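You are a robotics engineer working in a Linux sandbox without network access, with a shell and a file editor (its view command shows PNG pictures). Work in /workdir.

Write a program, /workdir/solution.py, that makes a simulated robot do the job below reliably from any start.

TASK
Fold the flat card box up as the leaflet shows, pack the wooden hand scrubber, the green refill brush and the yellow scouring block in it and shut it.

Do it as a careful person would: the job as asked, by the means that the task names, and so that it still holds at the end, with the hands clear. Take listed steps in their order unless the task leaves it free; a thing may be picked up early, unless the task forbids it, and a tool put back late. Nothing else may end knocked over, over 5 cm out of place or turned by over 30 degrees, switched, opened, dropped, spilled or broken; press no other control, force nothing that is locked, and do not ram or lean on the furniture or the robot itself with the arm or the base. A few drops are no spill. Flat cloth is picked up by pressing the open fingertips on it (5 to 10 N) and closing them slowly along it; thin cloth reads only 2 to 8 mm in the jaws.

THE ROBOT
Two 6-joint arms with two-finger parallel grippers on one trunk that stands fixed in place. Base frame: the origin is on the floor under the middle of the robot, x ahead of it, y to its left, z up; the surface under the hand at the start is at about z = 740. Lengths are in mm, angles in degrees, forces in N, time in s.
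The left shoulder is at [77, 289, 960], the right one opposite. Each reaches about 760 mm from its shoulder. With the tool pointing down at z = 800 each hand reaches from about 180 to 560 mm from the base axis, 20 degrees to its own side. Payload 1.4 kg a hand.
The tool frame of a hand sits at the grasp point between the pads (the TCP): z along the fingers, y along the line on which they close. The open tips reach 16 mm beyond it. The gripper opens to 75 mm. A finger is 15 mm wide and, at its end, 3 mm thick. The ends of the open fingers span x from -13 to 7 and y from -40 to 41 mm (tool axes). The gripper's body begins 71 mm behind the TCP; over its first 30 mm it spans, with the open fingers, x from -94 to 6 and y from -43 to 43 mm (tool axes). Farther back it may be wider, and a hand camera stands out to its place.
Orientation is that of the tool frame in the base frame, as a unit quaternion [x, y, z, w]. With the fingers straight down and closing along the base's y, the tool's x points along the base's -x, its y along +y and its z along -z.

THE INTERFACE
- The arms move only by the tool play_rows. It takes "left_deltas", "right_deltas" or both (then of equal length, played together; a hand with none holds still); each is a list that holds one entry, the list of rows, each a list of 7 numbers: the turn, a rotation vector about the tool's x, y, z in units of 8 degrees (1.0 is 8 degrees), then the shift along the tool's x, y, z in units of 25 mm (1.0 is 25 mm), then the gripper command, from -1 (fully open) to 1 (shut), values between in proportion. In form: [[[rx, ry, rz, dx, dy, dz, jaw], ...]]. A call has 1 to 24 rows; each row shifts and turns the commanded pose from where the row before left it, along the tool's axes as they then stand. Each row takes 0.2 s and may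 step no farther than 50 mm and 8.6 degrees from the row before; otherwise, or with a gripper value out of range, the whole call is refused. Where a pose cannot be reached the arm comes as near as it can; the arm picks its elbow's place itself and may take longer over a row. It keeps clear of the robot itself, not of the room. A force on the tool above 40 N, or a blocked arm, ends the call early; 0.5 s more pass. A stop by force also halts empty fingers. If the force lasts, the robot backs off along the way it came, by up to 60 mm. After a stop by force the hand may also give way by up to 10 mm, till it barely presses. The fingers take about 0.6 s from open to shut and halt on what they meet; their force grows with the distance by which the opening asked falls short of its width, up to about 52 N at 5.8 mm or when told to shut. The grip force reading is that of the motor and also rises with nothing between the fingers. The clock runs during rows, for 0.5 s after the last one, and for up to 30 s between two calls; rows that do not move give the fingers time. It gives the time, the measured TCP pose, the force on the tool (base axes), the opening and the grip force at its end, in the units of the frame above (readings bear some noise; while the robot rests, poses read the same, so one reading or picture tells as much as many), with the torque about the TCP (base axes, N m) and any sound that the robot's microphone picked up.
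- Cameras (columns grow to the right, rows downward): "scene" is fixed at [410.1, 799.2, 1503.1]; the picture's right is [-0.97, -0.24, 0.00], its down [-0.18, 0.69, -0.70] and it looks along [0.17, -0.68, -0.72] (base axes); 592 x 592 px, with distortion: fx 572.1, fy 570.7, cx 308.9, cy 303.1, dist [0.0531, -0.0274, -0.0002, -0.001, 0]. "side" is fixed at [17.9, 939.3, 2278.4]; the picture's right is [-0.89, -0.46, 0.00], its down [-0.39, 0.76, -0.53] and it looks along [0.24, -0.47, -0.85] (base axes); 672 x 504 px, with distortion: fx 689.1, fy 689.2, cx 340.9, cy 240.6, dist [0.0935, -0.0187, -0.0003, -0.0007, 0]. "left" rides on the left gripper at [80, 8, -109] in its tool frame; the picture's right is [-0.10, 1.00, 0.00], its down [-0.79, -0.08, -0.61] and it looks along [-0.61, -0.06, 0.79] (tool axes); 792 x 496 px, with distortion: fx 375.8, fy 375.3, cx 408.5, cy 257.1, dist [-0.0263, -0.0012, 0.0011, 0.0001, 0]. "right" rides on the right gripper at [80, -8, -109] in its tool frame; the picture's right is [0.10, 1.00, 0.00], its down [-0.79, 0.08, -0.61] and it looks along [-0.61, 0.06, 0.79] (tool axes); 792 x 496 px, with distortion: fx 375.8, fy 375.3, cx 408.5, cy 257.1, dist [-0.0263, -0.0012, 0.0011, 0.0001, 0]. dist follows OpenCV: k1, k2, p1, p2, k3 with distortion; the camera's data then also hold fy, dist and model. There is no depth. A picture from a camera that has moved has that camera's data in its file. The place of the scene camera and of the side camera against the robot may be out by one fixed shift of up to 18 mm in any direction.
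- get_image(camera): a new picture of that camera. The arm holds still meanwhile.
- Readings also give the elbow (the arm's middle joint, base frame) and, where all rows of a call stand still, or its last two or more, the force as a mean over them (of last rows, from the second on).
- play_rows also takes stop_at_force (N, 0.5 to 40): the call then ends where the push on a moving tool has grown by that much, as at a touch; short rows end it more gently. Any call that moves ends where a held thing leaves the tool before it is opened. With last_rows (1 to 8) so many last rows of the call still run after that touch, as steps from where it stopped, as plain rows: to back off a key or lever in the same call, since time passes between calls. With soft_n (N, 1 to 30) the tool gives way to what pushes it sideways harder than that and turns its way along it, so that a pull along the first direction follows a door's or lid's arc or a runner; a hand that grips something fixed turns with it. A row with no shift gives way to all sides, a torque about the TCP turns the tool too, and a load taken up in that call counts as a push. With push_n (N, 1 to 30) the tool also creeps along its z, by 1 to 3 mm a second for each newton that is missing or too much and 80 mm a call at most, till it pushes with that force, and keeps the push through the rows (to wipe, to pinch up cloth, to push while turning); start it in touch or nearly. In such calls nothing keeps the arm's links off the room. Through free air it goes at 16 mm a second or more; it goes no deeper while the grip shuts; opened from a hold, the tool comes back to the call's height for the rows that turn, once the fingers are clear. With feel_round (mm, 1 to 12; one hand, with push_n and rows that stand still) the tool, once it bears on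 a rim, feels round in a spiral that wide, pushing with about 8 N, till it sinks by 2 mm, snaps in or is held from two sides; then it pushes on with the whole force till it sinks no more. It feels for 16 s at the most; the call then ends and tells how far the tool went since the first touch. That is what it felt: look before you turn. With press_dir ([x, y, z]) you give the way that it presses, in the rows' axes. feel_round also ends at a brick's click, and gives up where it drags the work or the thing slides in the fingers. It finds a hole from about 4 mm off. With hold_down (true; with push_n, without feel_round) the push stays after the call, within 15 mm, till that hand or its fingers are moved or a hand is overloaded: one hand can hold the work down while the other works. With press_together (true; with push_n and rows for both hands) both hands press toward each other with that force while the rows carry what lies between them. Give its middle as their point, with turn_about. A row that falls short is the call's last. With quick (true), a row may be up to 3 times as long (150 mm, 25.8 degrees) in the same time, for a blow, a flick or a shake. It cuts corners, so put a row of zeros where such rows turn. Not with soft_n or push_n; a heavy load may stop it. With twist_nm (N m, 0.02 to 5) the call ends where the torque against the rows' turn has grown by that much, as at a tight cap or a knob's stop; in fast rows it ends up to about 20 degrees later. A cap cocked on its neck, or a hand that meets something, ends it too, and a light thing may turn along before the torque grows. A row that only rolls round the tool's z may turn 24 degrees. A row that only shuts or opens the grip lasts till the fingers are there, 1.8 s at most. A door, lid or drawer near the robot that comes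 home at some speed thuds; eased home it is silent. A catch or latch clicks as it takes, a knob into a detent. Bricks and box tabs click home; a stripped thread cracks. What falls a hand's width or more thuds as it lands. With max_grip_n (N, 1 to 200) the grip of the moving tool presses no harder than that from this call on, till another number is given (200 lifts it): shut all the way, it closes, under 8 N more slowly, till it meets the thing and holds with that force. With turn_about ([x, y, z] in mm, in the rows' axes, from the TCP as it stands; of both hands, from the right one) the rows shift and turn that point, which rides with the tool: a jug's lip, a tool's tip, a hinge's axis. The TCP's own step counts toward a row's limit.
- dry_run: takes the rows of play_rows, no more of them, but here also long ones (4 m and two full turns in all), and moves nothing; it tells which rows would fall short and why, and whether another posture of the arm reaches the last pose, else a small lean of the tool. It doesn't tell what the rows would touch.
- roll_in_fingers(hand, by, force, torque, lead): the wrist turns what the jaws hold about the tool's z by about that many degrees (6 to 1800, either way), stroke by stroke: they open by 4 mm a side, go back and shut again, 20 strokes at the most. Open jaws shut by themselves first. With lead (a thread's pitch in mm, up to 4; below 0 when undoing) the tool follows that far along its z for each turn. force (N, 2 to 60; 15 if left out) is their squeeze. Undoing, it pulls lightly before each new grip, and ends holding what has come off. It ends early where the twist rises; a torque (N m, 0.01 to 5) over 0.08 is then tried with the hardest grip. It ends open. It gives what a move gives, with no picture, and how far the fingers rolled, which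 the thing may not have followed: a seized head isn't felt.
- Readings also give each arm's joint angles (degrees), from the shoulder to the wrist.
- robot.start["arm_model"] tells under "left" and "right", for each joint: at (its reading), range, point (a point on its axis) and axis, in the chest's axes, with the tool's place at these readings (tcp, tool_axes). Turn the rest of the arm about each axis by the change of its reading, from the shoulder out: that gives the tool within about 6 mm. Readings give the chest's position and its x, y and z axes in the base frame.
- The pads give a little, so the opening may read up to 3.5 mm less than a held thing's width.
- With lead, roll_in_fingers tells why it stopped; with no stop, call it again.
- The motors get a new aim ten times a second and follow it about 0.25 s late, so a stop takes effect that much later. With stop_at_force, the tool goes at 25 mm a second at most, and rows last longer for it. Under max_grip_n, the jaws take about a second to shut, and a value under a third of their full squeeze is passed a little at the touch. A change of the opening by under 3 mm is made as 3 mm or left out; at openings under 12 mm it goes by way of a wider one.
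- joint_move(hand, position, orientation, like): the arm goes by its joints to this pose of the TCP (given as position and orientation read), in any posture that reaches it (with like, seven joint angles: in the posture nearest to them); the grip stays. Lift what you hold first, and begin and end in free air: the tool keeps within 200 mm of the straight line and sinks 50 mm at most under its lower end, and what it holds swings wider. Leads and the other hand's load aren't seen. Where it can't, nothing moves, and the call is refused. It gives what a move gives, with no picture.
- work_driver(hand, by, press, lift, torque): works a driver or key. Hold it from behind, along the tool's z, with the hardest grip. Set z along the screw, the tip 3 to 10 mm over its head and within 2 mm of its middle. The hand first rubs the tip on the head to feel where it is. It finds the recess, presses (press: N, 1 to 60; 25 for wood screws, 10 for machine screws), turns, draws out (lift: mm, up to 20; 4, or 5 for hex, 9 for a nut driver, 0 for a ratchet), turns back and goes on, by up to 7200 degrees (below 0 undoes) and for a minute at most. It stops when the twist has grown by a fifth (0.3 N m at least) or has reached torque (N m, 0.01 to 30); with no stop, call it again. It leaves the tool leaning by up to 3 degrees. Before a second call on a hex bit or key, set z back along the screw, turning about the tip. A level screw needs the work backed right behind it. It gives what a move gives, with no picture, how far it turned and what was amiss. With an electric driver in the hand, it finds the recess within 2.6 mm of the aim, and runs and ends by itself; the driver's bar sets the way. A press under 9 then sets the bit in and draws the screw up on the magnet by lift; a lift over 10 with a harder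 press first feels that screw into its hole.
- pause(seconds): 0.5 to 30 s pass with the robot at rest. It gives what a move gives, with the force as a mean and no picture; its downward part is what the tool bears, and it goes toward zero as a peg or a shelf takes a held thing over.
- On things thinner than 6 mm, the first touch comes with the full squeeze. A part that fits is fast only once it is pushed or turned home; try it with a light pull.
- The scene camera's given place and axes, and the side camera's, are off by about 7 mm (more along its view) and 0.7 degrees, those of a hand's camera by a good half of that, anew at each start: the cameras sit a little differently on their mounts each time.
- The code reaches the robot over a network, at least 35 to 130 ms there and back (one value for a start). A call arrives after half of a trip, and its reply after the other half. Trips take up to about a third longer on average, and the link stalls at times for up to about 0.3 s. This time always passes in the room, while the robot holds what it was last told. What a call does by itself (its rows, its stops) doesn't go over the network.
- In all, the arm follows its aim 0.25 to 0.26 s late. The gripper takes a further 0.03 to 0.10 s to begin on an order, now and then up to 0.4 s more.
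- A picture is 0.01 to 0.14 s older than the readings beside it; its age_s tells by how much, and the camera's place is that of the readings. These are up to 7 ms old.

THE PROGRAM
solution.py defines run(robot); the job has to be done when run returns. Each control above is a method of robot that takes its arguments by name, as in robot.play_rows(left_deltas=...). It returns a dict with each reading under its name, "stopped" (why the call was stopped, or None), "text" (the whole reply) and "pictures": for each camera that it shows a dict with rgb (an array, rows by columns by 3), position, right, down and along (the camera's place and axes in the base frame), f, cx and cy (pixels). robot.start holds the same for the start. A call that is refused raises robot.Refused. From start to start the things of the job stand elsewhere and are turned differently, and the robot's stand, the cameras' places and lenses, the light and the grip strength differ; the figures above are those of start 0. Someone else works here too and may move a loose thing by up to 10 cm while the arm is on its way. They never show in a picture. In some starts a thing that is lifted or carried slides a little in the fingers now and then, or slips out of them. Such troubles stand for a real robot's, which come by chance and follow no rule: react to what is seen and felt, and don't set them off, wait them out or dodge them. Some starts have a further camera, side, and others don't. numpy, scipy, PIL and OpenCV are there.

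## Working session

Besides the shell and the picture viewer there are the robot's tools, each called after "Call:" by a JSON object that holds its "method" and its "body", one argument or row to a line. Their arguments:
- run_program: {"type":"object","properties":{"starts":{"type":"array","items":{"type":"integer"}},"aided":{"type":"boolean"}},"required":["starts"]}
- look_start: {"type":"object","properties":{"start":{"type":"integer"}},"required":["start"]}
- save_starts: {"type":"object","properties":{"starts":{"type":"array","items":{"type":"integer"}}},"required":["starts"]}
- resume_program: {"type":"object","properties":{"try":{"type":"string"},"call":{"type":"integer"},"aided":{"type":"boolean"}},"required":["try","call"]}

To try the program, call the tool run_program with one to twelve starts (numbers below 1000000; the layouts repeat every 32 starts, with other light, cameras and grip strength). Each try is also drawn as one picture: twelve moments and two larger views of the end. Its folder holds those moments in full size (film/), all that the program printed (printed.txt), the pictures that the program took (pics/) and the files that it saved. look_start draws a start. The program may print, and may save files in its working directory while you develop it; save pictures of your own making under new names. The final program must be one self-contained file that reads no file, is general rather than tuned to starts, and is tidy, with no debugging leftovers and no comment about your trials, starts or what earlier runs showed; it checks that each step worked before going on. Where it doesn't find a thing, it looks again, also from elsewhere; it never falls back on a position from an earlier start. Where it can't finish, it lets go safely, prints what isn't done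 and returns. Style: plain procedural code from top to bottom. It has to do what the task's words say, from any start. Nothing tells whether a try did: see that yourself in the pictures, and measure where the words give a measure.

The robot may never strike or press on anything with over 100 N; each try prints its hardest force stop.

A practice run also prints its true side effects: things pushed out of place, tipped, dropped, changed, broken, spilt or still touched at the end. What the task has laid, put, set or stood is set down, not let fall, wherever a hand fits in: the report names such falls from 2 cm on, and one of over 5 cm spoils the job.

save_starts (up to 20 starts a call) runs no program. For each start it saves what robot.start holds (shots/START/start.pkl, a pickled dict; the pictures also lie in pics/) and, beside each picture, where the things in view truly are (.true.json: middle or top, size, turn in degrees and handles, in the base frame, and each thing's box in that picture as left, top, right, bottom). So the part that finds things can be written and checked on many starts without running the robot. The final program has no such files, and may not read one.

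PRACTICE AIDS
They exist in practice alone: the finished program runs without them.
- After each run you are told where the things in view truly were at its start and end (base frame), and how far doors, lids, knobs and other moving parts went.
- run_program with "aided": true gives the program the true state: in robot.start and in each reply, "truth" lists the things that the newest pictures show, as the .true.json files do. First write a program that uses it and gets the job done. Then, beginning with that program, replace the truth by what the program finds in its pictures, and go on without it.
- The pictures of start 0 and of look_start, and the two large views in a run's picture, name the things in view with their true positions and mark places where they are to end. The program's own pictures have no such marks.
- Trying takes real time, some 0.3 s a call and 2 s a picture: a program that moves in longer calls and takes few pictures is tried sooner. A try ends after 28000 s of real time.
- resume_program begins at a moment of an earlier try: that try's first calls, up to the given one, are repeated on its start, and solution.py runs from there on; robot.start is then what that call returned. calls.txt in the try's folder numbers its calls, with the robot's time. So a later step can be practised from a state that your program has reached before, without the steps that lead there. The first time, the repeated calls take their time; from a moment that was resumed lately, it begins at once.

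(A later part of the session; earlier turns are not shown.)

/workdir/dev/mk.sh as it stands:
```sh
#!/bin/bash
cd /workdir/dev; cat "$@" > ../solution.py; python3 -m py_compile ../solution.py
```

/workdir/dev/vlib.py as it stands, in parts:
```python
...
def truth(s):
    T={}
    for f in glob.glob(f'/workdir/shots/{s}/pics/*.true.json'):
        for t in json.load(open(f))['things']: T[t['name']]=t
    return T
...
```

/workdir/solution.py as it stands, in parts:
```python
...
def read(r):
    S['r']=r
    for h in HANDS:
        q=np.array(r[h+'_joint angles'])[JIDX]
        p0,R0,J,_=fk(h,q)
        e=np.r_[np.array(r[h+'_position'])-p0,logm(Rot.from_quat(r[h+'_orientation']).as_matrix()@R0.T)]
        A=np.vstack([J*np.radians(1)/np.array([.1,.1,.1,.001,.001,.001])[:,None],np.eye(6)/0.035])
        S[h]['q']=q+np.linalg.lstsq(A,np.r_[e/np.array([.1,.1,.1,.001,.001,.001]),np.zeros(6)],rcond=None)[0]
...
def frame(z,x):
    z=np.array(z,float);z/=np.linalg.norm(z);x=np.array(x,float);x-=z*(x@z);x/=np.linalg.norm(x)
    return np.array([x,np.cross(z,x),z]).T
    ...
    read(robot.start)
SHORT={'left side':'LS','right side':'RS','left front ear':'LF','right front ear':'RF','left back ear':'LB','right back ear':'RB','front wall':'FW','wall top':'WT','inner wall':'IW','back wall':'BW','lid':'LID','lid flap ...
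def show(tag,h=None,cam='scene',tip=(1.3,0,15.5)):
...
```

View /tmp/a.png

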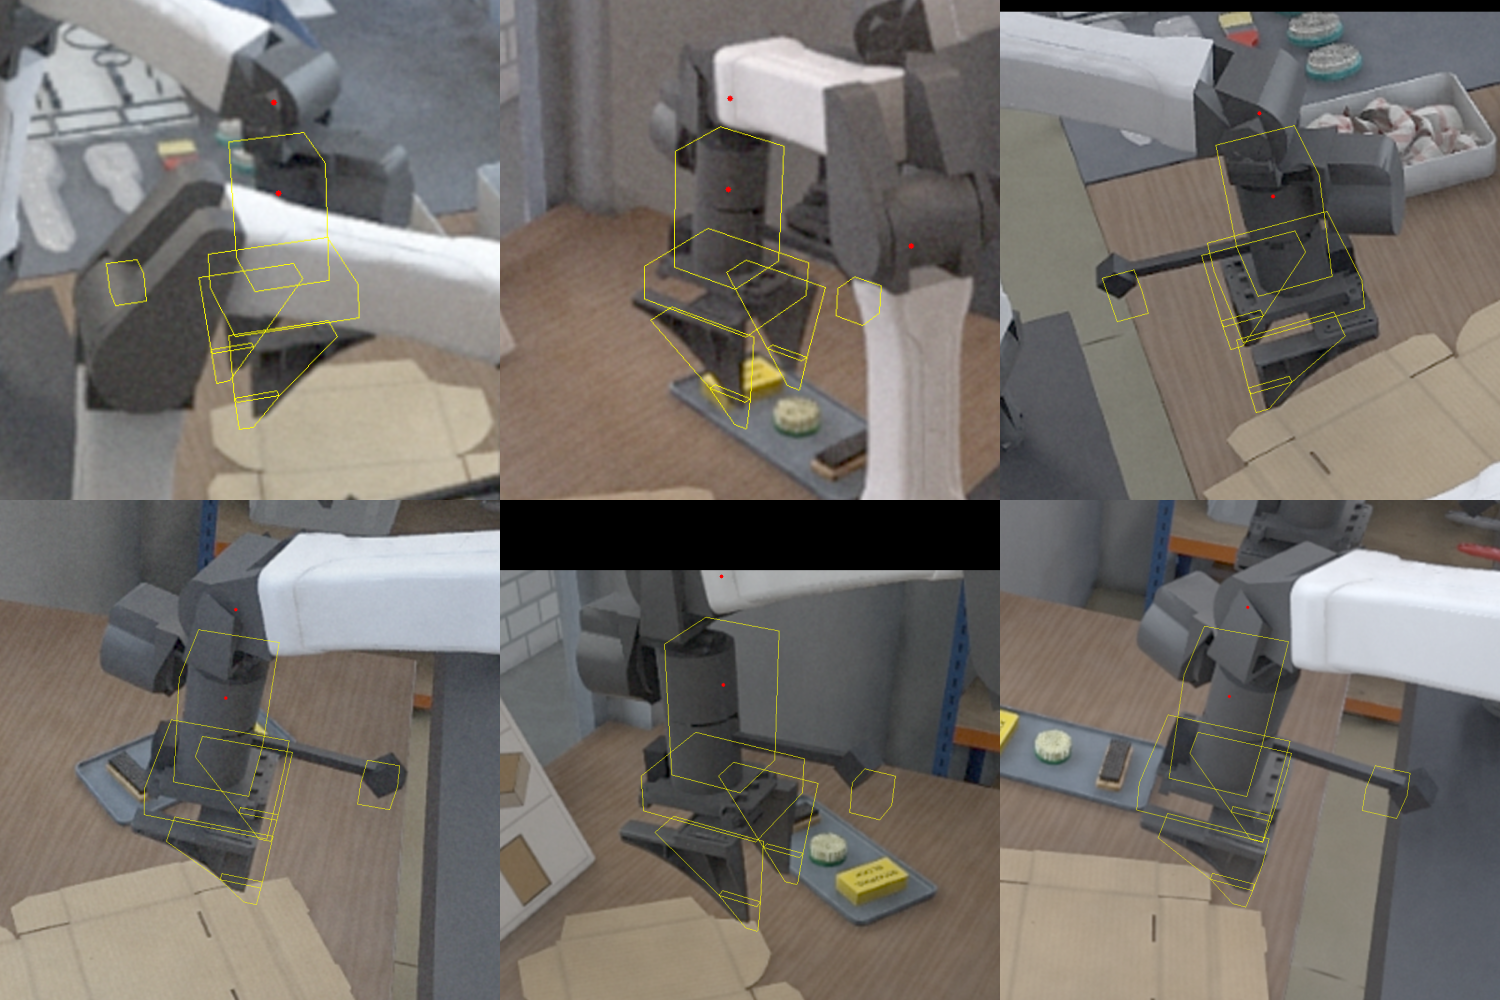

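```bash
cd /workdir/dev; cat > a_geom.py <<'E'
import cv2
import numpy as np
from scipy.ndimage import map_coordinates
from scipy.optimize import least_squares
from scipy.spatial.transform import Rotation

HANDS = ('left', 'right')
SIDE = {'left': 1, 'right': -1}
OTHER = {'left': 'right', 'right': 'left'}
TABLE = 740.
S = {}  # what is known so far: the robot, each hand, the box


class GiveUp(Exception):
    pass


# ---------------------------------------------------------------- poses (4 x 4, any batch shape)

def vec(*parts):
    return np.stack(np.broadcast_arrays(*[np.asarray(p, float) for p in parts]), -1)


def shift(t):
    t = np.asarray(t, float)
    T = np.zeros(t.shape[:-1] + (4, 4)) + np.eye(4)
    T[..., :3, 3] = t
    return T


def turn(v):
    """Rotation by a rotation vector in degrees."""
    v = np.radians(v)
    T = shift(0 * v)
    T[..., :3, :3] = Rotation.from_rotvec(v.reshape(-1, 3)).as_matrix().reshape(v.shape + (3,))
    return T


def turn_of(T):
    return np.degrees(Rotation.from_matrix(T[:3, :3]).as_rotvec())


def axis_turn(i, j, angle):
    a = np.radians(angle)
    T = np.zeros(np.shape(a) + (4, 4)) + np.eye(4)
    T[..., i, i] = T[..., j, j] = np.cos(a)
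    T[..., j, i] = np.sin(a)
    T[..., i, j] = -np.sin(a)
    return T


def rx(angle):
    return axis_turn(1, 2, angle)


def ry(angle):
    return axis_turn(2, 0, angle)


def rz(angle):
    return axis_turn(0, 1, angle)


def inv(T):
    return np.linalg.inv(T)


def apply(T, X):
    """Carries the points X (n x 3, or one) by T."""
    X = np.asarray(X, float)
    t = T[..., :3, 3] if X.ndim == 1 else T[..., None, :3, 3]
    return X @ np.swapaxes(T[..., :3, :3], -1, -2) + t


def between(A, B, t):
    t = np.asarray(t, float)[..., None]
    return shift(t * (B - A)[:3, 3]) @ A @ turn(t * turn_of(inv(A) @ B))


def nudge(x, about):
    return shift(x[:3] + about) @ turn(x[3:6]) @ shift(-about)


def norm(v):
    return np.linalg.norm(v, axis=-1)


def cosd(a):
    return np.cos(np.radians(a))


def sind(a):
    return np.sin(np.radians(a))


def atand(y, x):
    return np.degrees(np.arctan2(y, x))


def wrap(a):
    return (a + 180) % 360 - 180


DOWN = ry(180)


# ---------------------------------------------------------------- the arm

LIMITS = np.array([[-148, 173], [-88, 118], [25, 175], [-88, 88], [2, 178], [-118, 118]], float)
UPPER, FORE, WRIST, TOOL = 264., np.array([245., 0, 60]), 74., np.array([44., 0, 166.25])
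FRICTION = np.array([.42, 1.3, .9, .85, .85, .65])  # degrees of lag at which a joint starts to move
STIFFNESS = np.radians([80, 80, 80, 10, 10, 10]) * 1000  # N mm a degree
FLEX = .1  # share of a load's deflection that the links add to the motors'
TIP = np.array([1.3, 0, 15.5])  # between the fingertips, tool frame


def shoulder(h):
    return np.array([60., 300 * SIDE[h], 960])


def links(h, q):
    """Frames of the six joints and of the TCP."""
    s, q = SIDE[h], np.moveaxis(np.asarray(q, float), -1, 0)
    F = [shift(shoulder(h)) @ rz(-s * q[0])]
    F.append(F[-1] @ shift([20, 0, 0]) @ ry(q[1]))
    F.append(F[-1] @ shift([0, 0, UPPER]) @ ry(q[2] - 90))
    F.append(F[-1] @ shift(FORE) @ ry(q[3] - 90))
    F.append(F[-1] @ shift([0, 0, -WRIST]) @ rx(s * (q[4] - 90)))
    F.append(F[-1] @ rz(s * q[5]))
    return F + [F[-1] @ DOWN @ shift(TOOL)]


def fk(h, q):
    return links(h, q)[6]


def jacobian(h, q, point):
    """Shift (mm) and turn of a point of the tool for each radian of each joint."""
    F, s = links(h, q), SIDE[h]
    axes = np.array([f[:3, i] * k for f, i, k in zip(F, (2, 1, 1, 1, 0, 2), (-s, 1, 1, 1, s, s))])
    levers = apply(F[6], point) - np.array([f[:3, 3] for f in F[:6]])
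    return np.vstack([np.cross(axes, levers).T, axes.T])


def ik(h, T):
    s, w = SIDE[h], apply(T, -TOOL) - shoulder(h)
    heading = atand(w[..., 1], w[..., 0])
    L = rz(-heading) @ T
    roll = np.degrees(np.arcsin(np.clip(L[..., 1, 2], -1, 1)))
    pitch = atand(-L[..., 0, 2], -L[..., 2, 2])
    out = norm(w[..., :2]) - 20 + WRIST * sind(pitch)
    up = w[..., 2] + WRIST * cosd(pitch)
    d, fore = np.hypot(out, up), norm(FORE)
    q2 = atand(out, up) - np.degrees(np.arccos(np.clip((UPPER**2 + d * d - fore**2) / (2 * UPPER * d), -1, 1)))
    elbow = np.degrees(np.arccos(np.clip((UPPER**2 + fore**2 - d * d) / (2 * UPPER * fore), -1, 1)))
    q3 = 180 + atand(FORE[2], FORE[0]) - elbow - np.maximum(d - UPPER - fore, 0)
    M = rx(-roll) @ ry(-pitch) @ L @ DOWN
    return vec(-s * heading, q2, q3, pitch + 180 - q2 - q3, 90 + s * roll, s * atand(M[..., 1, 0], M[..., 0, 0]))


def margin(q):
    return np.minimum(q - LIMITS[:, 0], LIMITS[:, 1] - q).min(-1)


def true_pose(h, q=None, cal=None):
    """Where the TCP really is. cal holds the joints' offsets and the shifts of shoulder and tool."""
    cal = S[h]['cal'] if cal is None else cal
    q = S[h]['q'] - FLEX * S[h]['load'] if q is None else q
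    return shift(cal[6:9]) @ fk(h, q + cal[:6]) @ shift(cal[9:])


def joints(h, T):
    cal = S[h]['cal']
    return ik(h, shift(-cal[6:9]) @ T @ shift(-cal[9:])) - cal[:6]

E
cat > b_move.py <<'E'

# ---------------------------------------------------------------- moving

def read_pose(h):
    T = shift(S['reply'][h + '_position'])
    T[:3, :3] = Rotation.from_quat(S['reply'][h + '_orientation']).as_matrix()
    return T


def read(reply):
    """Takes in a reply; the pose reading refines the rounded joint angles."""
    S['reply'] = reply
    for h in HANDS:
        q = np.delete(reply[h + '_joint angles'], 2)
        T, T0 = read_pose(h), fk(h, q)
        miss = np.r_[(T - T0)[:3, 3], np.radians(turn_of(T @ inv(T0)))]
        weight = np.repeat([10, 1000], 3)
        A = np.vstack([np.radians(jacobian(h, q, np.zeros(3))) * weight[:, None], np.eye(6) * 30])
        S[h]['q'] = q + np.linalg.lstsq(A, np.r_[miss * weight, np.zeros(6)], rcond=None)[0]


def send(h, commands, gaps=None):
    """Plays joint commands, one a row (more where the step is long), with the openings in mm."""
    hand, rows = S[h], []
    for i, q in enumerate(commands):
        q = np.clip(q, LIMITS[:, 0] - [0, 0, 9, 0, 0, 0], LIMITS[:, 1])
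        step = inv(fk(h, hand['command'])) @ fk(h, q)
        n = int(max(norm(step[:3, 3]) / 42, norm(turn_of(step)) / 7.5)) + 1
        T = fk(h, np.linspace(hand['command'], q, n + 1))
        hand['command'] = q
        if gaps is not None:
            hand['gap'] = float(gaps[min(i, len(gaps) - 1)])
        for step in inv(T[:-1]) @ T[1:]:
            rows.append(np.r_[turn_of(step) / 8, step[:3, 3] / 25, 1 - hand['gap'] / 37.5].tolist())
    for i in range(0, len(rows), 24):
        read(S['robot'].play_rows(**{h + '_deltas': [rows[i:i + 24]]}))
        if S['reply']['stopped']:
            print('STOP', S['reply']['stopped'])
            break


def load_for(h, q, force, point=TIP):
    """The joints' deflection with which a point of the tool pushes with this force."""
    return jacobian(h, q, point)[:3].T @ np.asarray(force, float) / STIFFNESS


def follow(h, path, gaps=None, load=0., tail=2):
    """Runs through joint positions, with the lag of friction and of a load added in advance."""
    hand, commands = S[h], []
    last = hand['q'] - FLEX * hand['load']
    drag = np.clip((hand['command'] - hand['q'] - hand['load']) / FRICTION, -1, 1)
    loads = np.broadcast_to(load, np.shape(path))
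    for q, hand['load'] in zip(path, loads):
        drag = np.clip(drag + (q - last) / .15, -1, 1)
        commands.append(q + FRICTION * drag + (1 + FLEX) * hand['load'])
        last = q
    send(h, commands + commands[-1:] * tail, gaps)


def settle(h, q):
    """Takes out what is left of the lag, in free air."""
    hand = S[h]
    for _ in range(4):
        if norm(apply(fk(h, q), TIP) - apply(fk(h, hand['q']), TIP)) < 1.2:
            break
        miss, lag = q - hand['q'], hand['command'] - hand['q']
        command = np.where(lag * np.sign(miss) > .75 * FRICTION, hand['command'] + .9 * miss,
                           q + .85 * FRICTION * np.sign(miss))
        send(h, [np.where(np.abs(miss) < .08, hand['command'], command)] * 2)


def line(h, T, step=15):
    A = true_pose(h)
    n = int(max(norm((T - A)[:3, 3]) / step, norm(turn_of(inv(A) @ T)) / 6)) + 1
    return joints(h, between(A, T, np.arange(1, n + 1) / n))


def go(h, T, step=15, gap=None, force=(0, 0, 0), point=TIP, exact=False):
    """Moves along a straight line; a force builds up on the way, an earlier one fades."""
    path = line(h, T, step)
    load = np.linspace(S[h]['load'], load_for(h, path[-1], force, point), len(path) + 1)[1:]
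    follow(h, path, None if gap is None else [gap], load)
    if exact:
        settle(h, path[-1])


def servo(h, poses, gaps=None, most=12., gain=.8, point=TIP):
    """Moves through poses against a load, which is learnt from the lag and kept under most (N)."""
    path = joints(h, poses).reshape(-1, 6)
    follow(h, path, gaps, S[h]['load'], tail=1)
    miss = path[-1] - (S[h]['q'] - FLEX * S[h]['load'])
    load = S[h]['load'] + gain * miss
    J = jacobian(h, path[-1], point) * np.repeat([1, 30], 3)[:, None]
    force = norm(np.linalg.lstsq(J.T, load * STIFFNESS, rcond=1e-3)[0][:3])
    S[h]['next'] = load * min(1, most / (force + 1e-6))
    follow(h, path[-1:], None, S[h]['next'], tail=1)
    return force


def set_gap(h, gap):
    send(h, [S[h]['command']] * 5, [gap])

E
cat > c_model.py <<'E'

# ---------------------------------------------------------------- the box
# Box frame: origin under the middle of the base, y toward the lid, z up. A panel has a parent, the
# direction in which it leaves its crease on the flat blank, the crease's distance and an outline.

CARD = 3.


def mirrored(half):
    return half + [(-x, y) for x, y in half[::-1]]


PANELS = {
    'base': (None, (0, 0), 0, mirrored([(96.5, -76.6), (96.5, 76.4)])),
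    'front wall': ('base', (0, -1), 76.6, mirrored([(97, -129.8), (97, -76.6)])),
    'wall top': ('front wall', (0, -1), 129.8, mirrored([(94.5, -136.6), (94.5, -129.8)])),
    'inner wall': ('wall top', (0, -1), 136.6, mirrored([(93, -187.3), (94.3, -136.6)])),
    'back wall': ('base', (0, 1), 76.4, mirrored([(97, 76.4), (97, 129.3)])),
    'lid': ('back wall', (0, 1), 129.3, mirrored([(92, 129.3), (92, 272.2)])),
    'lid flap': ('lid', (0, 1), 272.2, mirrored([(88, 272.2), (77, 317)])),
}
for hand_name in HANDS:
    sx = -SIDE[hand_name]
    for part, parent, way, crease, outline in (
            ('side', 'base', (sx, 0), 96.5, [(96.5, -74), (150, -74), (150, 74), (96.5, 74)]),
            ('front ear', hand_name + ' side', (0, -1), 73.2,
             [(100, -132), (139.5, -132), (148, -112.5), (148, -73.2), (100, -73.2)]),
            ('back ear', hand_name + ' side', (0, 1), 73.2,
             [(100, 73.2), (148, 73.2), (148, 112.5), (139.5, 132), (100, 132)]),
            ('lid wing', 'lid', (sx, 0), 92,
             [(92, 132), (103, 137), (115, 147), (126, 160), (133, 172), (137, 185), (137, 248), (92, 265)])):
        PANELS[hand_name + ' ' + part] = (parent, way, crease, [(sx * x, y) for x, y in outline[::sx]])


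def box_pose(place=None):
    x, y, yaw = S['box'] if place is None else place
    return shift([x, y, TABLE]) @ rz(yaw)


def crease_frame(name):
    """On the flat blank: x out along the panel, z up, the crease along y."""
    _, (dx, dy), distance, _ = PANELS[name]
    return rz(atand(dy, dx)) @ shift([distance, 0, CARD / 2])


def panel_poses(angles):
    """For each panel, what carries it from the flat blank to its place in the box frame."""
    poses = {'base': np.eye(4)}
    for name, (parent, *_) in PANELS.items():
        if parent:
            C = crease_frame(name)
            poses[name] = poses[parent] @ C @ ry(-angles[name]) @ inv(C)
    return poses


def hinge(name, angles=None):
    """The crease frame of a panel in the base frame, as its parent now stands."""
    return box_pose() @ panel_poses(angles or S['angles'])[PANELS[name][0]] @ crease_frame(name)


# ---------------------------------------------------------------- clearance (the arm as a set of balls)

FINGER_SECTIONS = [(15.5, -4.2, 6.8, 2.4), (-13, -26, 8.6, 7), (-29, -38.5, 9, 12), (-47, -62, 10, 19),
                   (-64, -94, 10, 27)]  # z, least x, most x, thickness
TIP_BALLS = 18  # the first balls are those of the fingers' ends


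def finger_section(z):
    sections = np.array(FINGER_SECTIONS[::-1])
    return [np.interp(z, sections[:, 0], sections[:, i]) for i in (1, 2, 3)]


def tool_balls(h, gap):
    balls = []
    for z, n in ((12, 3), (0, 3), (-13, 3), (-28, 3), (-45, 4), (-63, 5)):
        x0, x1, thick = finger_section(z)
        r = thick / 2 + .5
        balls += [(x, s * (gap + thick) / 2, z, r) for x in np.linspace(x0 + r, x1 - r, n) for s in (1, -1)]
    balls += [(x, y, -87, 18) for x in (-78, -44, -10) for y in (-27, 0, 27)]
    balls += [(-44, 0, z, 31) for z in (-115, -145, -175)]
    balls += [(x, 0, -120, 8) for x in (0, 20, 40, 60)] + [(87, 8 * SIDE[h], -117, 18)]
    return np.array(balls)


def arm_balls(h, q, gap):
    """Middles and radii."""
    F = links(h, q + S[h]['cal'][:6])
    parts = [(F[6], tool_balls(h, gap)), (F[4], [(64, 0, 0, 37)]), (F[3], [(0, 0, 0, 44)]),
             (F[2], [(0, 0, 0, 50)] + [(x, 0, 60, 38) for x in (40, 90, 140, 190)]),
             (F[1], [(0, 0, z, 42) for z in (70, 135, 200)])]
    middles = np.concatenate([apply(T, np.array(b)[:, :3]) for T, b in parts], -2)
    return middles + S[h]['cal'][6:9], np.concatenate([np.array(b)[:, 3] for _, b in parts])


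def box_distance(points, angles, skip=()):
    least = np.full(points.shape[:-1], 1e3)
    for name, T in panel_poses(angles).items():
        if name not in skip:
            outline = np.array(PANELS[name][3])
            low, high = np.r_[outline.min(0), 0], np.r_[outline.max(0), CARD]
            X = apply(inv(box_pose() @ T), points)
            least = np.minimum(least, norm(X - np.clip(X, low, high)))
    return least


def room_distance(points):
    """To the table and to the plate that carries the arms."""
    plate = np.hypot(np.maximum(points[..., 0] - 135, 0), np.maximum(np.abs(points[..., 2] - 871) - 25, 0))
    return np.minimum(points[..., 2] - TABLE, plate)


def arm_distance(points, balls):
    middles, radii = balls
    squared = (points**2).sum(-1)[..., None] - 2 * points @ middles.T + (middles**2).sum(-1)
    return (np.sqrt(np.maximum(squared, 0)) - radii).min(-1)


def other_arm(h):
    return arm_balls(OTHER[h], S[OTHER[h]]['q'], S[OTHER[h]]['gap'])


def clearance(h, q, gap, angles, other, skip=(), tips=True):
    """Least distance of the arm from box, room and other arm; with tips False the fingers' ends may touch."""
    middles, radii = arm_balls(h, q, gap)
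    near = np.minimum(box_distance(middles, angles, skip), room_distance(middles)) - radii
    if not tips:
        near = near[..., TIP_BALLS:]
    apart = (arm_distance(middles, other) - radii).min(-1) - 12 if other else 1e3
    return np.minimum(near.min(-1), apart)


def search(score, low, high):
    """The best set of parameters within bounds, and its score; score takes many sets at once."""
    rng = np.random.default_rng(0)
    low, high = np.array(low, float), np.array(high, float)
    X = rng.uniform(low, high, (500, len(low)))
    for spread in (.15, .08, .04, .02):
        best = X[np.argsort(-score(X))[:8]]
        X = np.vstack([best, np.clip(np.repeat(best, 15, 0) + rng.normal(0, spread, (120, len(low))) * (high - low),
                                     low, high)])
    scores = score(X)
    return X[scores.argmax()], scores.max()


def merit(q, clear, wanted=12):
    """0 where the joints and the clearance leave enough to spare, about -1 where they leave nothing."""
    return np.minimum(margin(q) / 10 - 1, 0) + np.minimum(clear / wanted - 1, 0)


def sweep(q0, q1, speed):
    return np.linspace(q0, q1, int(np.abs(q1 - q0).max() / speed) + 2)[1:]


def travel(h, goal, gap=None):
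    """Takes the arm through free air to these joint angles, by a detour where need be."""
    start, other = S[h]['q'], other_arm(h)
    gaps = {S[h]['gap'], S[h]['gap'] if gap is None else gap}
    rng = np.random.default_rng(0)

    def clear(q):
        return np.min([clearance(h, q, g, S['angles'], other) for g in gaps], 0)

    t = np.linspace(0, 1, 25)[:, None]
    wanted = np.minimum(np.minimum(clear(start) - 2 + 150 * t[:, 0], clear(goal) - 2 + 150 * t[::-1, 0]), 25)
    routes = [np.broadcast_to(start, (25, 6)) + t * (goal - start)]
    for size in (4, 8, 16, 30, 45):
        if (clear(routes[0]) >= wanted).all():
            break
        bends = rng.normal(0, size, (2, 60, 1, 6))
        tries = routes[0] + 6 * t * (1 - t) * (bends[0] * t + bends[1] * (1 - t))
        tries = np.concatenate([routes[0][None], np.clip(tries, LIMITS[:, 0] + 2, LIMITS[:, 1] - 2)])
        length = norm(np.diff(tries, axis=1)).sum(1)
        routes = tries[np.argsort(length / 100 - np.minimum(clear(tries) - wanted, 0).min(1))]
    if (clear(routes[0]) - wanted).min() < -8:
        print('TRAVEL tight', h, (clear(routes[0]) - wanted).min())
    route = routes[0]
    along = np.r_[0, np.cumsum(np.abs(np.diff(route, axis=0)).max(1) + 1e-6)]
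    n = int(along[-1] / 5) + 3
    at = along[-1] * (.6 * np.arange(1, n + 1) / n + .4 * sind(90 * np.arange(1, n + 1) / n)**2)
    follow(h, vec(*[np.interp(at, along, joint) for joint in route.T]), None if gap is None else [gap])


def park(h):
    travel(h, np.array([-30, 0, 95, 70, 90, 0.]))

E
cat > d_fold.py <<'E'

# ---------------------------------------------------------------- folding

def leaning(P):
    """Tool orientations from rows of (lean toward x, lean toward y, roll): where the wrist goes."""
    return turn(vec(-P[..., 1], P[..., 0], 0)) @ rz(P[..., 2]) @ DOWN


def backed(T, distance):
    return T @ shift([0, 0, -distance])


def with_angle(name, angle):
    return {**S['angles'], name: angle}


def swept_balls(h, poses, gap):
    middles, radii = arm_balls(h, joints(h, poses), gap)
    return middles.reshape(-1, 3), np.tile(radii, len(middles))


def plan_hold(h, other, states, low=(-70, -50), high=(70, 50), aim=(0, 0)):
    """A pose in which the shut fingertips press on the base, clear of the other arm and of the panels."""
    def poses(P):
        return box_pose() @ shift(vec(P[..., 3], P[..., 4], CARD)) @ leaning(P) @ shift(-TIP)

    def score(P):
        q, above = joints(h, poses(P)), joints(h, backed(poses(P), 70))
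        clear = np.min([clearance(h, q, 0, angles, None, tips=False) for angles in states]
                       + [box_distance(apply(poses(P), TIP), angles, ['base']) - 6 for angles in states], 0)
        middles, radii = arm_balls(h, q, 0)
        apart = (arm_distance(middles, other) - radii).min(-1) - 12
        return (merit(q, np.minimum(clear, apart / 2)) + merit(above, 99) - (norm(P[:, :2]) / 100)**2
                - (norm(P[:, 3:] - aim) / 250)**2)

    best, value = search(score, (-50, -50, -180, *low), (50, 50, 180, *high))
    print('hold', h, best.round(), round(value, 2))
    return poses(best), value


def hold(h, T, force):
    travel(h, joints(h, backed(T, 70)), 0)
    go(h, backed(T, 6), exact=True)
    go(h, T, step=2, force=(0, 0, -force))
    S[h]['holds'] = T


def let_go(h):
    T = S[h].pop('holds')
    go(h, shift([0, 0, 4]) @ T, step=2)
    go(h, backed(T, 70))


def finger_points(gap):
    points = []
    for z in np.arange(15.5, -45, -2):
        x0, x1, thick = finger_section(z)
        points += [(x, s * y, z) for x in np.linspace(x0, x1, 4) for y in (gap / 2, gap / 2 + thick) for s in (1, -1)]
    return np.array(points)


def pushed_angle(name, T, points):
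    """The angle to which these points of the tool, at pose T, push a panel from its outer face."""
    X = apply(inv(hinge(name)) @ T, points)
    r = np.hypot(X[:, 0], X[:, 2])
    outline = apply(inv(crease_frame(name)), np.c_[PANELS[name][3], np.zeros(len(PANELS[name][3]))])
    contour = outline[:, :2].astype(np.float32)
    on = [cv2.pointPolygonTest(contour, (float(a), float(b)), False) >= 0 for a, b in zip(r, X[:, 1])]
    angles = (atand(X[:, 2], X[:, 0]) + 90) % 360 - 90 + atand(CARD / 2, r)
    return angles[on].max() if any(on) else None


def arc(name, angles, radius, along):
    """Points on the outer face of a panel as it folds."""
    a = np.asarray(angles, float)
    return apply(hinge(name), vec(radius * cosd(a) + 1.5 * sind(a), along, radius * sind(a) - 1.5 * cosd(a)))


def push_to(h, name, pose_at, start, goal, points, most=10):
    """Pushes a panel round with the tool at pose_at(angle) till it stands at the goal."""
    aim, got = start, None
    for _ in range(16):
        lead = 0 if got is None else np.clip(got - aim, -12, 25)
        step = np.clip(goal - aim - lead, -3, 15)
        force = servo(h, pose_at(aim + step * np.array([.33, .67, 1])), most=most)
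        aim += step
        got = pushed_angle(name, true_pose(h), points)
        print('   aim %.0f got %s F %.1f' % (aim, got and round(got), force), end='')
        if got is not None and got > goal - 1.5:
            break
    print()
    return aim, got
E
cat > harness.py <<'E'

import os, pickle
np.set_printoptions(suppress=True, linewidth=200, precision=1)
def snap(cam):
    g=S['robot'].get_image(camera=cam); S['truth']={t['name']:t for t in g.get('truth',[])}
    return g['pictures'][cam]
def checkpoint(name):
    r=S['robot'].pause(seconds=.5); read(r)
    pickle.dump({k:v for k,v in S.items() if k not in('robot','reply')},open(f'ck_{name}.pkl','wb')); print('CHECKPOINT',name,r['t'])
def restore(robot,path):
    S.update(pickle.load(open('/workdir/runs/'+path,'rb'))); S['robot']=robot
    for h in HANDS:
        H=S[h]
        if 'qc' in H: H['command']=H.pop('qc'); H['gap']=(1-H.pop('jaw'))*37.5; H['load']=H.get('load',0)+np.zeros(6)
    S.setdefault('angles',{n:0. for n in PANELS})
    if type(robot).__name__=='Mock': robot.mock_sync(S)
    read(robot.start)
SHORT={'left side':'LS','right side':'RS','left front ear':'LF','right front ear':'RF','left back ear':'LB','right back ear':'RB','front wall':'FW','wall top':'WT','inner wall':'IW','back wall':'BW','lid':'LID','lid flap':'FL','left lid wing':'LW','right lid wing':'RW'}
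def show(tag,h=None,cam='scene',tip=TIP,take=True):
    o=tag
    if cam:
        pic=snap(cam); T=S['truth']
        k=len([f for f in os.listdir('.') if f.startswith('s') and f.endswith('.png')])
        cv2.imwrite('s%02d_%s.png'%(k,tag.replace(' ','_')),pic['rgb'][...,::-1])
        b=T.get('flat card box')
        if b: o+=' box %s %s t%s'%([int(v) for v in b['centre']],b['yaw'],b['tilt'])
        now={n:T['flat card box '+n]['now'] for n in SHORT if 'flat card box '+n in T}
        o+=' '+' '.join('%s=%.0f'%(SHORT[n],v) for n,v in now.items() if abs(v)>.9)
        if take and type(S['robot']).__name__!='Mock': S['angles'].update(now)
    if h: o+=' tip %s F %s'%(apply(inv(box_pose())@true_pose(h),tip).round(1),(box_pose()[:3,:3].T@np.array(S['reply'][h+'_wrist_force'])).round(1))
    print(o)
E
cat > mock.py <<'E'
import sys,pickle,os,numpy as np
from scipy.spatial.transform import Rotation as Rot
class Mock:
    class Refused(Exception): pass
    def __init__(s,n,g):
        s.g=g; s.start=pickle.load(open(f'/workdir/shots/{n}/start.pkl','rb')); s.r=dict(s.start); s.n=0; s.rows=0
        from vlib import truth
        s.T=list(truth(n).values()); s.start['truth']=s.T; s.c={}
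        for h in g['HANDS']:
            s.c[h]=g['shift'](s.r[h+'_position']); s.c[h][:3,:3]=Rot.from_quat(s.r[h+'_orientation']).as_matrix()
        s.q={h:g['ik'](h,s.c[h]) for h in s.c}
    def play_rows(s,**k):
        g=s.g; s.r=dict(s.r); s.n+=1; s.r['stopped']=None
        for h in s.c:
            for row in k.get(h+'_deltas',[[]])[0]:
                row=np.array(row); s.rows+=1; assert np.linalg.norm(row[3:6])<=2 and np.linalg.norm(row[:3])*8<=8.6 and abs(row[6])<=1
                s.c[h]=s.c[h]@g['shift'](row[3:6]*25)@g['turn'](row[:3]*8); q=g['ik'](h,s.c[h])
                if g['margin'](q)<0.01: print('MOCK: limit',h,q.round())
                s.q[h]=np.clip(s.q[h],q-g['FRICTION'],q+g['FRICTION']); s.r[h+'_finger_gap']=(1-row[6])*37.5
            T=g['fk'](h,s.q[h])
            s.r[h+'_position']=list(T[:3,3]);s.r[h+'_orientation']=list(Rot.from_matrix(T[:3,:3]).as_quat());s.r[h+'_joint angles']=list(np.insert(s.q[h],2,0))
        return s.r
    def mock_sync(s,S):
        for h in s.c: s.c[h]=s.g['fk'](h,S[h]['command']); s.q[h]=S[h]['q']
        s.start=s.play_rows()
    def pause(s,seconds): return s.r
    def get_image(s,camera): return dict(pictures=s.start['pictures'],truth=s.T)
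if __name__=='__main__':
    os.makedirs('/tmp/mock',exist_ok=True); os.chdir('/tmp/mock'); os.system('rm -f s*.png'); g={}; exec(open('/workdir/solution.py').read(),g); m=Mock(int(sys.argv[1]),g); g['run'](m); print('calls',m.n,'rows',m.rows)
E
cat > e9.py <<'E'

def plan_side(h, name):
    s = PANELS[name][1][0]
    def poses(P, points):
        R = box_pose() @ ry(5 * s) @ rx(P[..., 0]) @ rz(-90 * s + 180 * (P[..., 2] > 0)) @ DOWN
        R[..., :3, 3] = 0
        finger = vec(TIP[0], np.where(P[..., 2] > 0, -37.5, 37.5), TIP[2])
        return shift(points + box_pose()[:3, 1] * P[..., 1:2]) @ R @ shift(-finger)
    def score(P):
        total = -(P[:, 0] / 70)**2 - (P[:, 1] / 200)**2
        for a, r in ((0, 58), (90, 40), (135, 40)):
            q = joints(h, poses(P, arc(name, a, r, 0)))
            total += merit(q, clearance(h, q, 75, with_angle(name, a), None, skip=[name], tips=False), 6)
        return total
    best, value = search(score, (-35, -40, -1), (35, 40, 1))
    print('side', h, best.round(), round(value, 2))
    return (lambda points: poses(best, points)), TIP + [0, -37.5 if best[2] > 0 else 37.5, 0]

def fold_side(h):
    name, o = h + ' side', OTHER[h]
    at, finger = plan_side(h, name)
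    inward = -hinge(name)[:3, 0]; up = np.array([0, 0, 1.])
    work = at(np.vstack([arc(name, [0, 60], 58, 0), arc(name, [90, 135], 40, 0), arc(name, 100, 60, 0) + 30 * up]))
    T, _ = plan_hold(o, swept_balls(h, work, 75), [S['angles'], with_angle(name, 135)])
    park(h); hold(o, T, 20); show('held', o, None)
    edge = arc(name, 0, 53.5, 0)
    travel(h, joints(h, at(edge - 4 * inward + 45 * up)), 75)
    go(h, at(edge - 4 * inward + 5 * up), exact=True)
    go(h, at(edge - 4 * inward - 2 * up)); show('down', h, None, finger)
    go(h, at(edge - up), force=12 * inward, point=finger); show('push', h, None, finger)
    for a, push in ((12, 12), (24, 11), (36, 8), (50, 6)):
        go(h, at(arc(name, a, 53.5, 0)), step=3, force=push * inward, point=finger); show('a%d' % a, h, None, finger)
    show('lifted', h, h, finger)
    points = finger_points(75); points = points[points[:, 1] * finger[1] > 0]
    pose_at = lambda a: at(arc(name, a, 43, 0))
    go(h, pose_at(20)); show('under', h, h, finger)
    aim, got = push_to(h, name, pose_at, 20, 128, points); show('over', h, h, finger)
    back = joints(h, pose_at(np.linspace(aim, 65, 8))); follow(h, back, load=np.linspace(S[h]['load'], 0, 8))
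    go(h, shift(40 * up) @ true_pose(h)); show('done', h, h, finger)

def run(robot):
    restore(robot, '009_start12/ck_cal.pkl')
    fold_side('left'); let_go('right'); park('left'); park('right')
    fold_side('right'); show('end'); checkpoint('sides')
E
./mk.sh a_geom.py b_move.py c_model.py d_fold.py harness.py e9.py && time python3 mock.py 12 | cut -c1-200
```

```text
side left [-0. -0. -1.] -0.0
hold right [23. -6. 33. 44.  1.] -0.09
held tip [127.1 -41.4 -74.3] F [ 0.3 -0.5 -0.2]
down tip [-154.    -0.4   -2. ] F [ 0.1  0.2 -0.4]
push tip [-90.4  -7.2  -0.9] F [ 0.1  0.2 -0.4]
a12 tip [-88.8  -0.7  12.7] F [ 0.1  0.2 -0.4]
a24 tip [-90.6  -0.2  23. ] F [ 0.1  0.2 -0.4]
a36 tip [-100.3    0.6   31.8] F [ 0.1  0.2 -0.4]
a50 tip [-101.8    1.1   41.3] F [ 0.1  0.2 -0.4]
lifted box [370, 119, 741] -96.0 t0  tip [-101.8    1.1   41.3] F [ 0.1  0.2 -0.4]
under box [370, 119, 741] -96.0 t0  tip [-137.4   -0.4   14.8] F [ 0.1  0.2 -0.4]
   aim 35 got 47 F 0.0   aim 50 got 57 F 0.0   aim 65 got 69 F 0.0   aim 80 got 81 F 0.0   aim 95 got 95 F 1.0   aim 110 got 111 F 0.2   aim 125 got 126 F 0.0   aim 127 got 127 F 0.1
over box [370, 119, 741] -96.0 t0  tip [-71.6  -0.7  36.5] F [ 0.1  0.2 -0.4]
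done box [370, 119, 741] -96.0 t0  tip [-116.3    0.1   80.7] F [ 0.1  0.2 -0.4]
side right [-0. -0.  1.] -0.0
hold left [-16.  -4. 151. -54. -10.] -0.08
held tip [-84.7 -31.6 -38.2] F [ 0.1  0.2 -0.4]
down tip [154.   -0.2  -2. ] F [ 0.3 -0.5 -0.2]
push tip [69.6 10.6 13.3] F [ 0.3 -0.5 -0.2]
a12 tip [61.2 16.6 33.9] F [ 0.3 -0.5 -0.2]
a24 tip [68.7 12.1 38.5] F [ 0.3 -0.5 -0.2]
a36 tip [81.9 11.1 43.9] F [ 0.3 -0.5 -0.2]
a50 tip [88.1  7.9 49.4] F [ 0.3 -0.5 -0.2]
lifted box [370, 119, 741] -96.0 t0  tip [88.1  7.9 49.4] F [ 0.3 -0.5 -0.2]
under box [370, 119, 741] -96.0 t0  tip [137.4  -0.2  14.8] F [ 0.3 -0.5 -0.2]
   aim 35 got 47 F 0.1   aim 50 got 57 F 0.0   aim 65 got 69 F 0.0   aim 80 got 81 F 0.0   aim 95 got 95 F 0.0   aim 110 got 110 F 0.0   aim 125 got 125 F 0.0   aim 128 got 128 F 0.0
over box [370, 119, 741] -96.0 t0  tip [71.2 -0.2 36.3] F [ 0.3 -0.5 -0.2]
done box [370, 119, 741] -96.0 t0  tip [116.5   0.4  79.8] F [ 0.3 -0.5 -0.2]
end box [370, 119, 741] -96.0 t0 
CHECKPOINT sides 0.0
calls 74 rows 561
real	0m2.035s
user	0m1.791s
sys	0m0.342s
```

Call:
{"method": "resume_program", "body": {
  "try": "009_start12",
  "call": 28,
  "aided": true
}}

```text
start 12: the program ran to its end; ended at 196 s after 90 calls; force stops 0; side effects: order box is still touched; picture: runs/015_start12/film.png
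truly, at the start (base frame, mm): flat card box middle [370.0, 119.0, 741.0], turned -96.0 degrees; wooden hand scrubber middle [410.0, -338.0, 754.0], turned 14.0 degrees; flat card box inside top [372.0, 119.0, 743.0], turned -96.0 degrees; green refill brush middle [397.0, -254.0, 754.0], turned -170.0 degrees; yellow scouring block middle [379.0, -171.0, 754.0], turned 7.0 degrees; flat card box right front ear middle [255.0, 7.0, 741.0], turned to -0.0 degrees (shut 90.0, open 0.0); flat card box front wall middle [267.0, 130.0, 741.0], turned to -0.0 degrees (shut 90.0, open 0.0); flat card box right side middle [357.0, -3.0, 741.0], turned to 0.0 degrees (shut 90.0, open 0.0); flat card box wall top middle [237.0, 133.0, 741.0], turned to -0.0 degrees (shut 90.0, open 0.0); flat card box inner wall middle [208.0, 136.0, 741.0], turned to -0.0 degrees (shut 90.0, open 0.0); flat card box right back ear middle [459.0, -14.0, 741.0], turned to 0.0 degrees (shut 90.0, open 0.0); grey order tray middle [395.0, -254.0, 746.0], turned 10.0 degrees; flat card box left front ear middle [281.0, 252.0, 741.0], turned to -0.0 degrees (shut 90.0, open 0.0); flat card box back wall middle [473.0, 108.0, 741.0], turned to -0.0 degrees (shut 90.0, open 0.0); flat card box left side middle [383.0, 242.0, 741.0], turned to 0.0 degrees (shut 90.0, open 0.0); flat card box left back ear middle [485.0, 231.0, 741.0], turned to 0.0 degrees (shut 90.0, open 0.0)
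truly, at the end (base frame, mm): flat card box middle [371.0, 120.0, 741.0], turned -96.0 degrees; wooden hand scrubber middle [410.0, -338.0, 754.0], turned 14.0 degrees; flat card box inside top [373.0, 120.0, 743.0], turned -96.0 degrees; green refill brush middle [397.0, -254.0, 754.0], turned -170.0 degrees; yellow scouring block middle [379.0, -171.0, 754.0], turned 7.0 degrees; flat card box left side middle [384.0, 242.0, 747.0], turned to 11.5 degrees (shut 90.0, open 0.0); flat card box right side middle [359.0, -2.0, 746.0], turned to 10.5 degrees (shut 90.0, open 0.0); flat card box left front ear middle [282.0, 252.0, 747.0], turned to 0.0 degrees (shut 90.0, open 0.0); flat card box front wall middle [269.0, 130.0, 742.0], turned to 0.0 degrees (shut 90.0, open 0.0); flat card box wall top middle [239.0, 133.0, 742.0], turned to -0.0 degrees (shut 90.0, open 0.0); flat card box left back ear middle [486.0, 231.0, 747.0], turned to 0.0 degrees (shut 90.0, open 0.0); flat card box back wall middle [474.0, 109.0, 742.0], turned to 0.0 degrees (shut 90.0, open 0.0); flat card box right back ear middle [461.0, -13.0, 746.0], turned to 0.0 degrees (shut 90.0, open 0.0); flat card box right front ear middle [257.0, 8.0, 746.0], turned to -0.0 degrees (shut 90.0, open 0.0); flat card box inner wall middle [210.0, 136.0, 741.0], turned to -0.0 degrees (shut 90.0, open 0.0); flat card box right lid wing middle [563.0, -13.0, 742.0], turned to 0.0 degrees (shut 90.0, open 0.0)
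truly, parts that move: flat card box right front ear turns from 90 (shut) to 0 (open) degrees: -0 at the start, -0 to -0 on the way, -0 at the end; flat card box front wall turns from 90 (shut) to 0 (open) degrees: -0 at the start, -0 to -0 on the way, 0 at the end; flat card box right side turns from 90 (shut) to 0 (open) degrees: 0 at the start, 0 to 27.3 on the way, 10.5 at the end; flat card box wall top turns from 90 (shut) to 0 (open) degrees: -0 at the start, -0 to -0 on the way, -0 at the end; flat card box inner wall turns from 90 (shut) to 0 (open) degrees: -0 at the start, -0 to -0 on the way, -0 at the end; flat card box right back ear turns from 90 (shut) to 0 (open) degrees: 0 at the start, 0 to 0 on the way, 0 at the end; flat card box left front ear turns from 90 (shut) to 0 (open) degrees: -0 at the start, -0 to -0 on the way, 0 at the end; flat card box back wall turns from 90 (shut) to 0 (open) degrees: -0 at the start, -0 to -0 on the way, 0 at the end
side left [-0. -0. -1.] -0.0
hold right [23. -6. 33. 44.  1.] -0.09
held tip [46.7 -1.7  2.1] F [ 4.6 -1.6 26.6]
down tip [-153.9   -0.6   -0.5] F [-0.7  1.7  6.8]
push tip [-150.8   -0.1   -0.3] F [-13.1  -3.8   1.9]
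a12 tip [-150.8   -0.4    7.7] F [-11.9   0.4  -4. ]
a24 tip [-146.7   -0.1   21.1] F [-12.    0.4  -2.4]
a36 tip [-105.6   -3.1   33.2] F [-0.1  0.6 -1.9]
a50 tip [-105.5    0.4   41.6] F [ 0.1  0.1 -2.4]
lifted box [370, 119, 741] -96.0 t0 LS=12 tip [-105.5    0.4   41.6] F [ 0.1  0.1 -2.4]
under box [370, 119, 741] -96.0 t0 LS=12 tip [-139.4   -1.    12.9] F [0.8 1.4 1.1]
   aim 35 got 46 F 4.3   aim 50 got 59 F 4.5   aim 65 got 70 F 2.3   aim 80 got 82 F 1.2   aim 95 got 95 F 1.0   aim 110 got 111 F 2.2   aim 125 got 125 F 1.3   aim 128 got 129 F 0.9
over box [370, 119, 741] -96.0 t0 LS=12 tip [-71.3  -1.3  34.8] F [-0.4 -0.8  0.6]
done box [370, 119, 741] -96.0 t0 LS=12 tip [-118.4   -1.2   80.5] F [ 0.8 -1.1 -2. ]
side right [-0. -0.  1.] -0.0
hold left [-14.  -5. 158. -56. -16.] -0.08
held tip [-59.5 -15.3   5.2] F [-3.2 -2.3 29. ]
down tip [152.3   1.1  -0.7] F [0.3 0.5 6.2]
push tip [150.5  -0.7  -1.1] F [18.3 -4.   2.3]
a12 tip [150.    0.5   2.6] F [13.5 -0.2 -3.3]
a24 tip [148.4   0.8  12.4] F [10.9  0.3 -3.2]
a36 tip [142.6   1.3  25.4] F [ 9.1  1.  -3.4]
a50 tip [88.5  7.1 47.6] F [ 0.5 -0.  -1.9]
lifted box [371, 120, 741] -96.0 t0 LS=12 RS=10 tip [88.5  7.1 47.6] F [ 0.5 -0.  -1.9]
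under box [371, 120, 741] -96.0 t0 LS=12 RS=10 tip [141.6  -0.9  12.6] F [-1.8  0.2  1. ]
   aim 35 got 47 F 2.2   aim 50 got 60 F 3.6   aim 65 got 70 F 2.2   aim 80 got 81 F 6.6   aim 95 got 96 F 2.1   aim 110 got 112 F 2.9   aim 125 got 127 F 13.0
over box [371, 120, 741] -96.0 t0 LS=12 RS=10 tip [72.8  0.1 35.9] F [-4.   3.1 -1.1]
done box [371, 120, 741] -96.0 t0 LS=12 RS=10 tip [118.6  -0.   74.1] F [-0.8 -0.5 -2.5]
end box [371, 120, 741] -96.0 t0 LS=12 RS=10
CHECKPOINT sides 195.6
```

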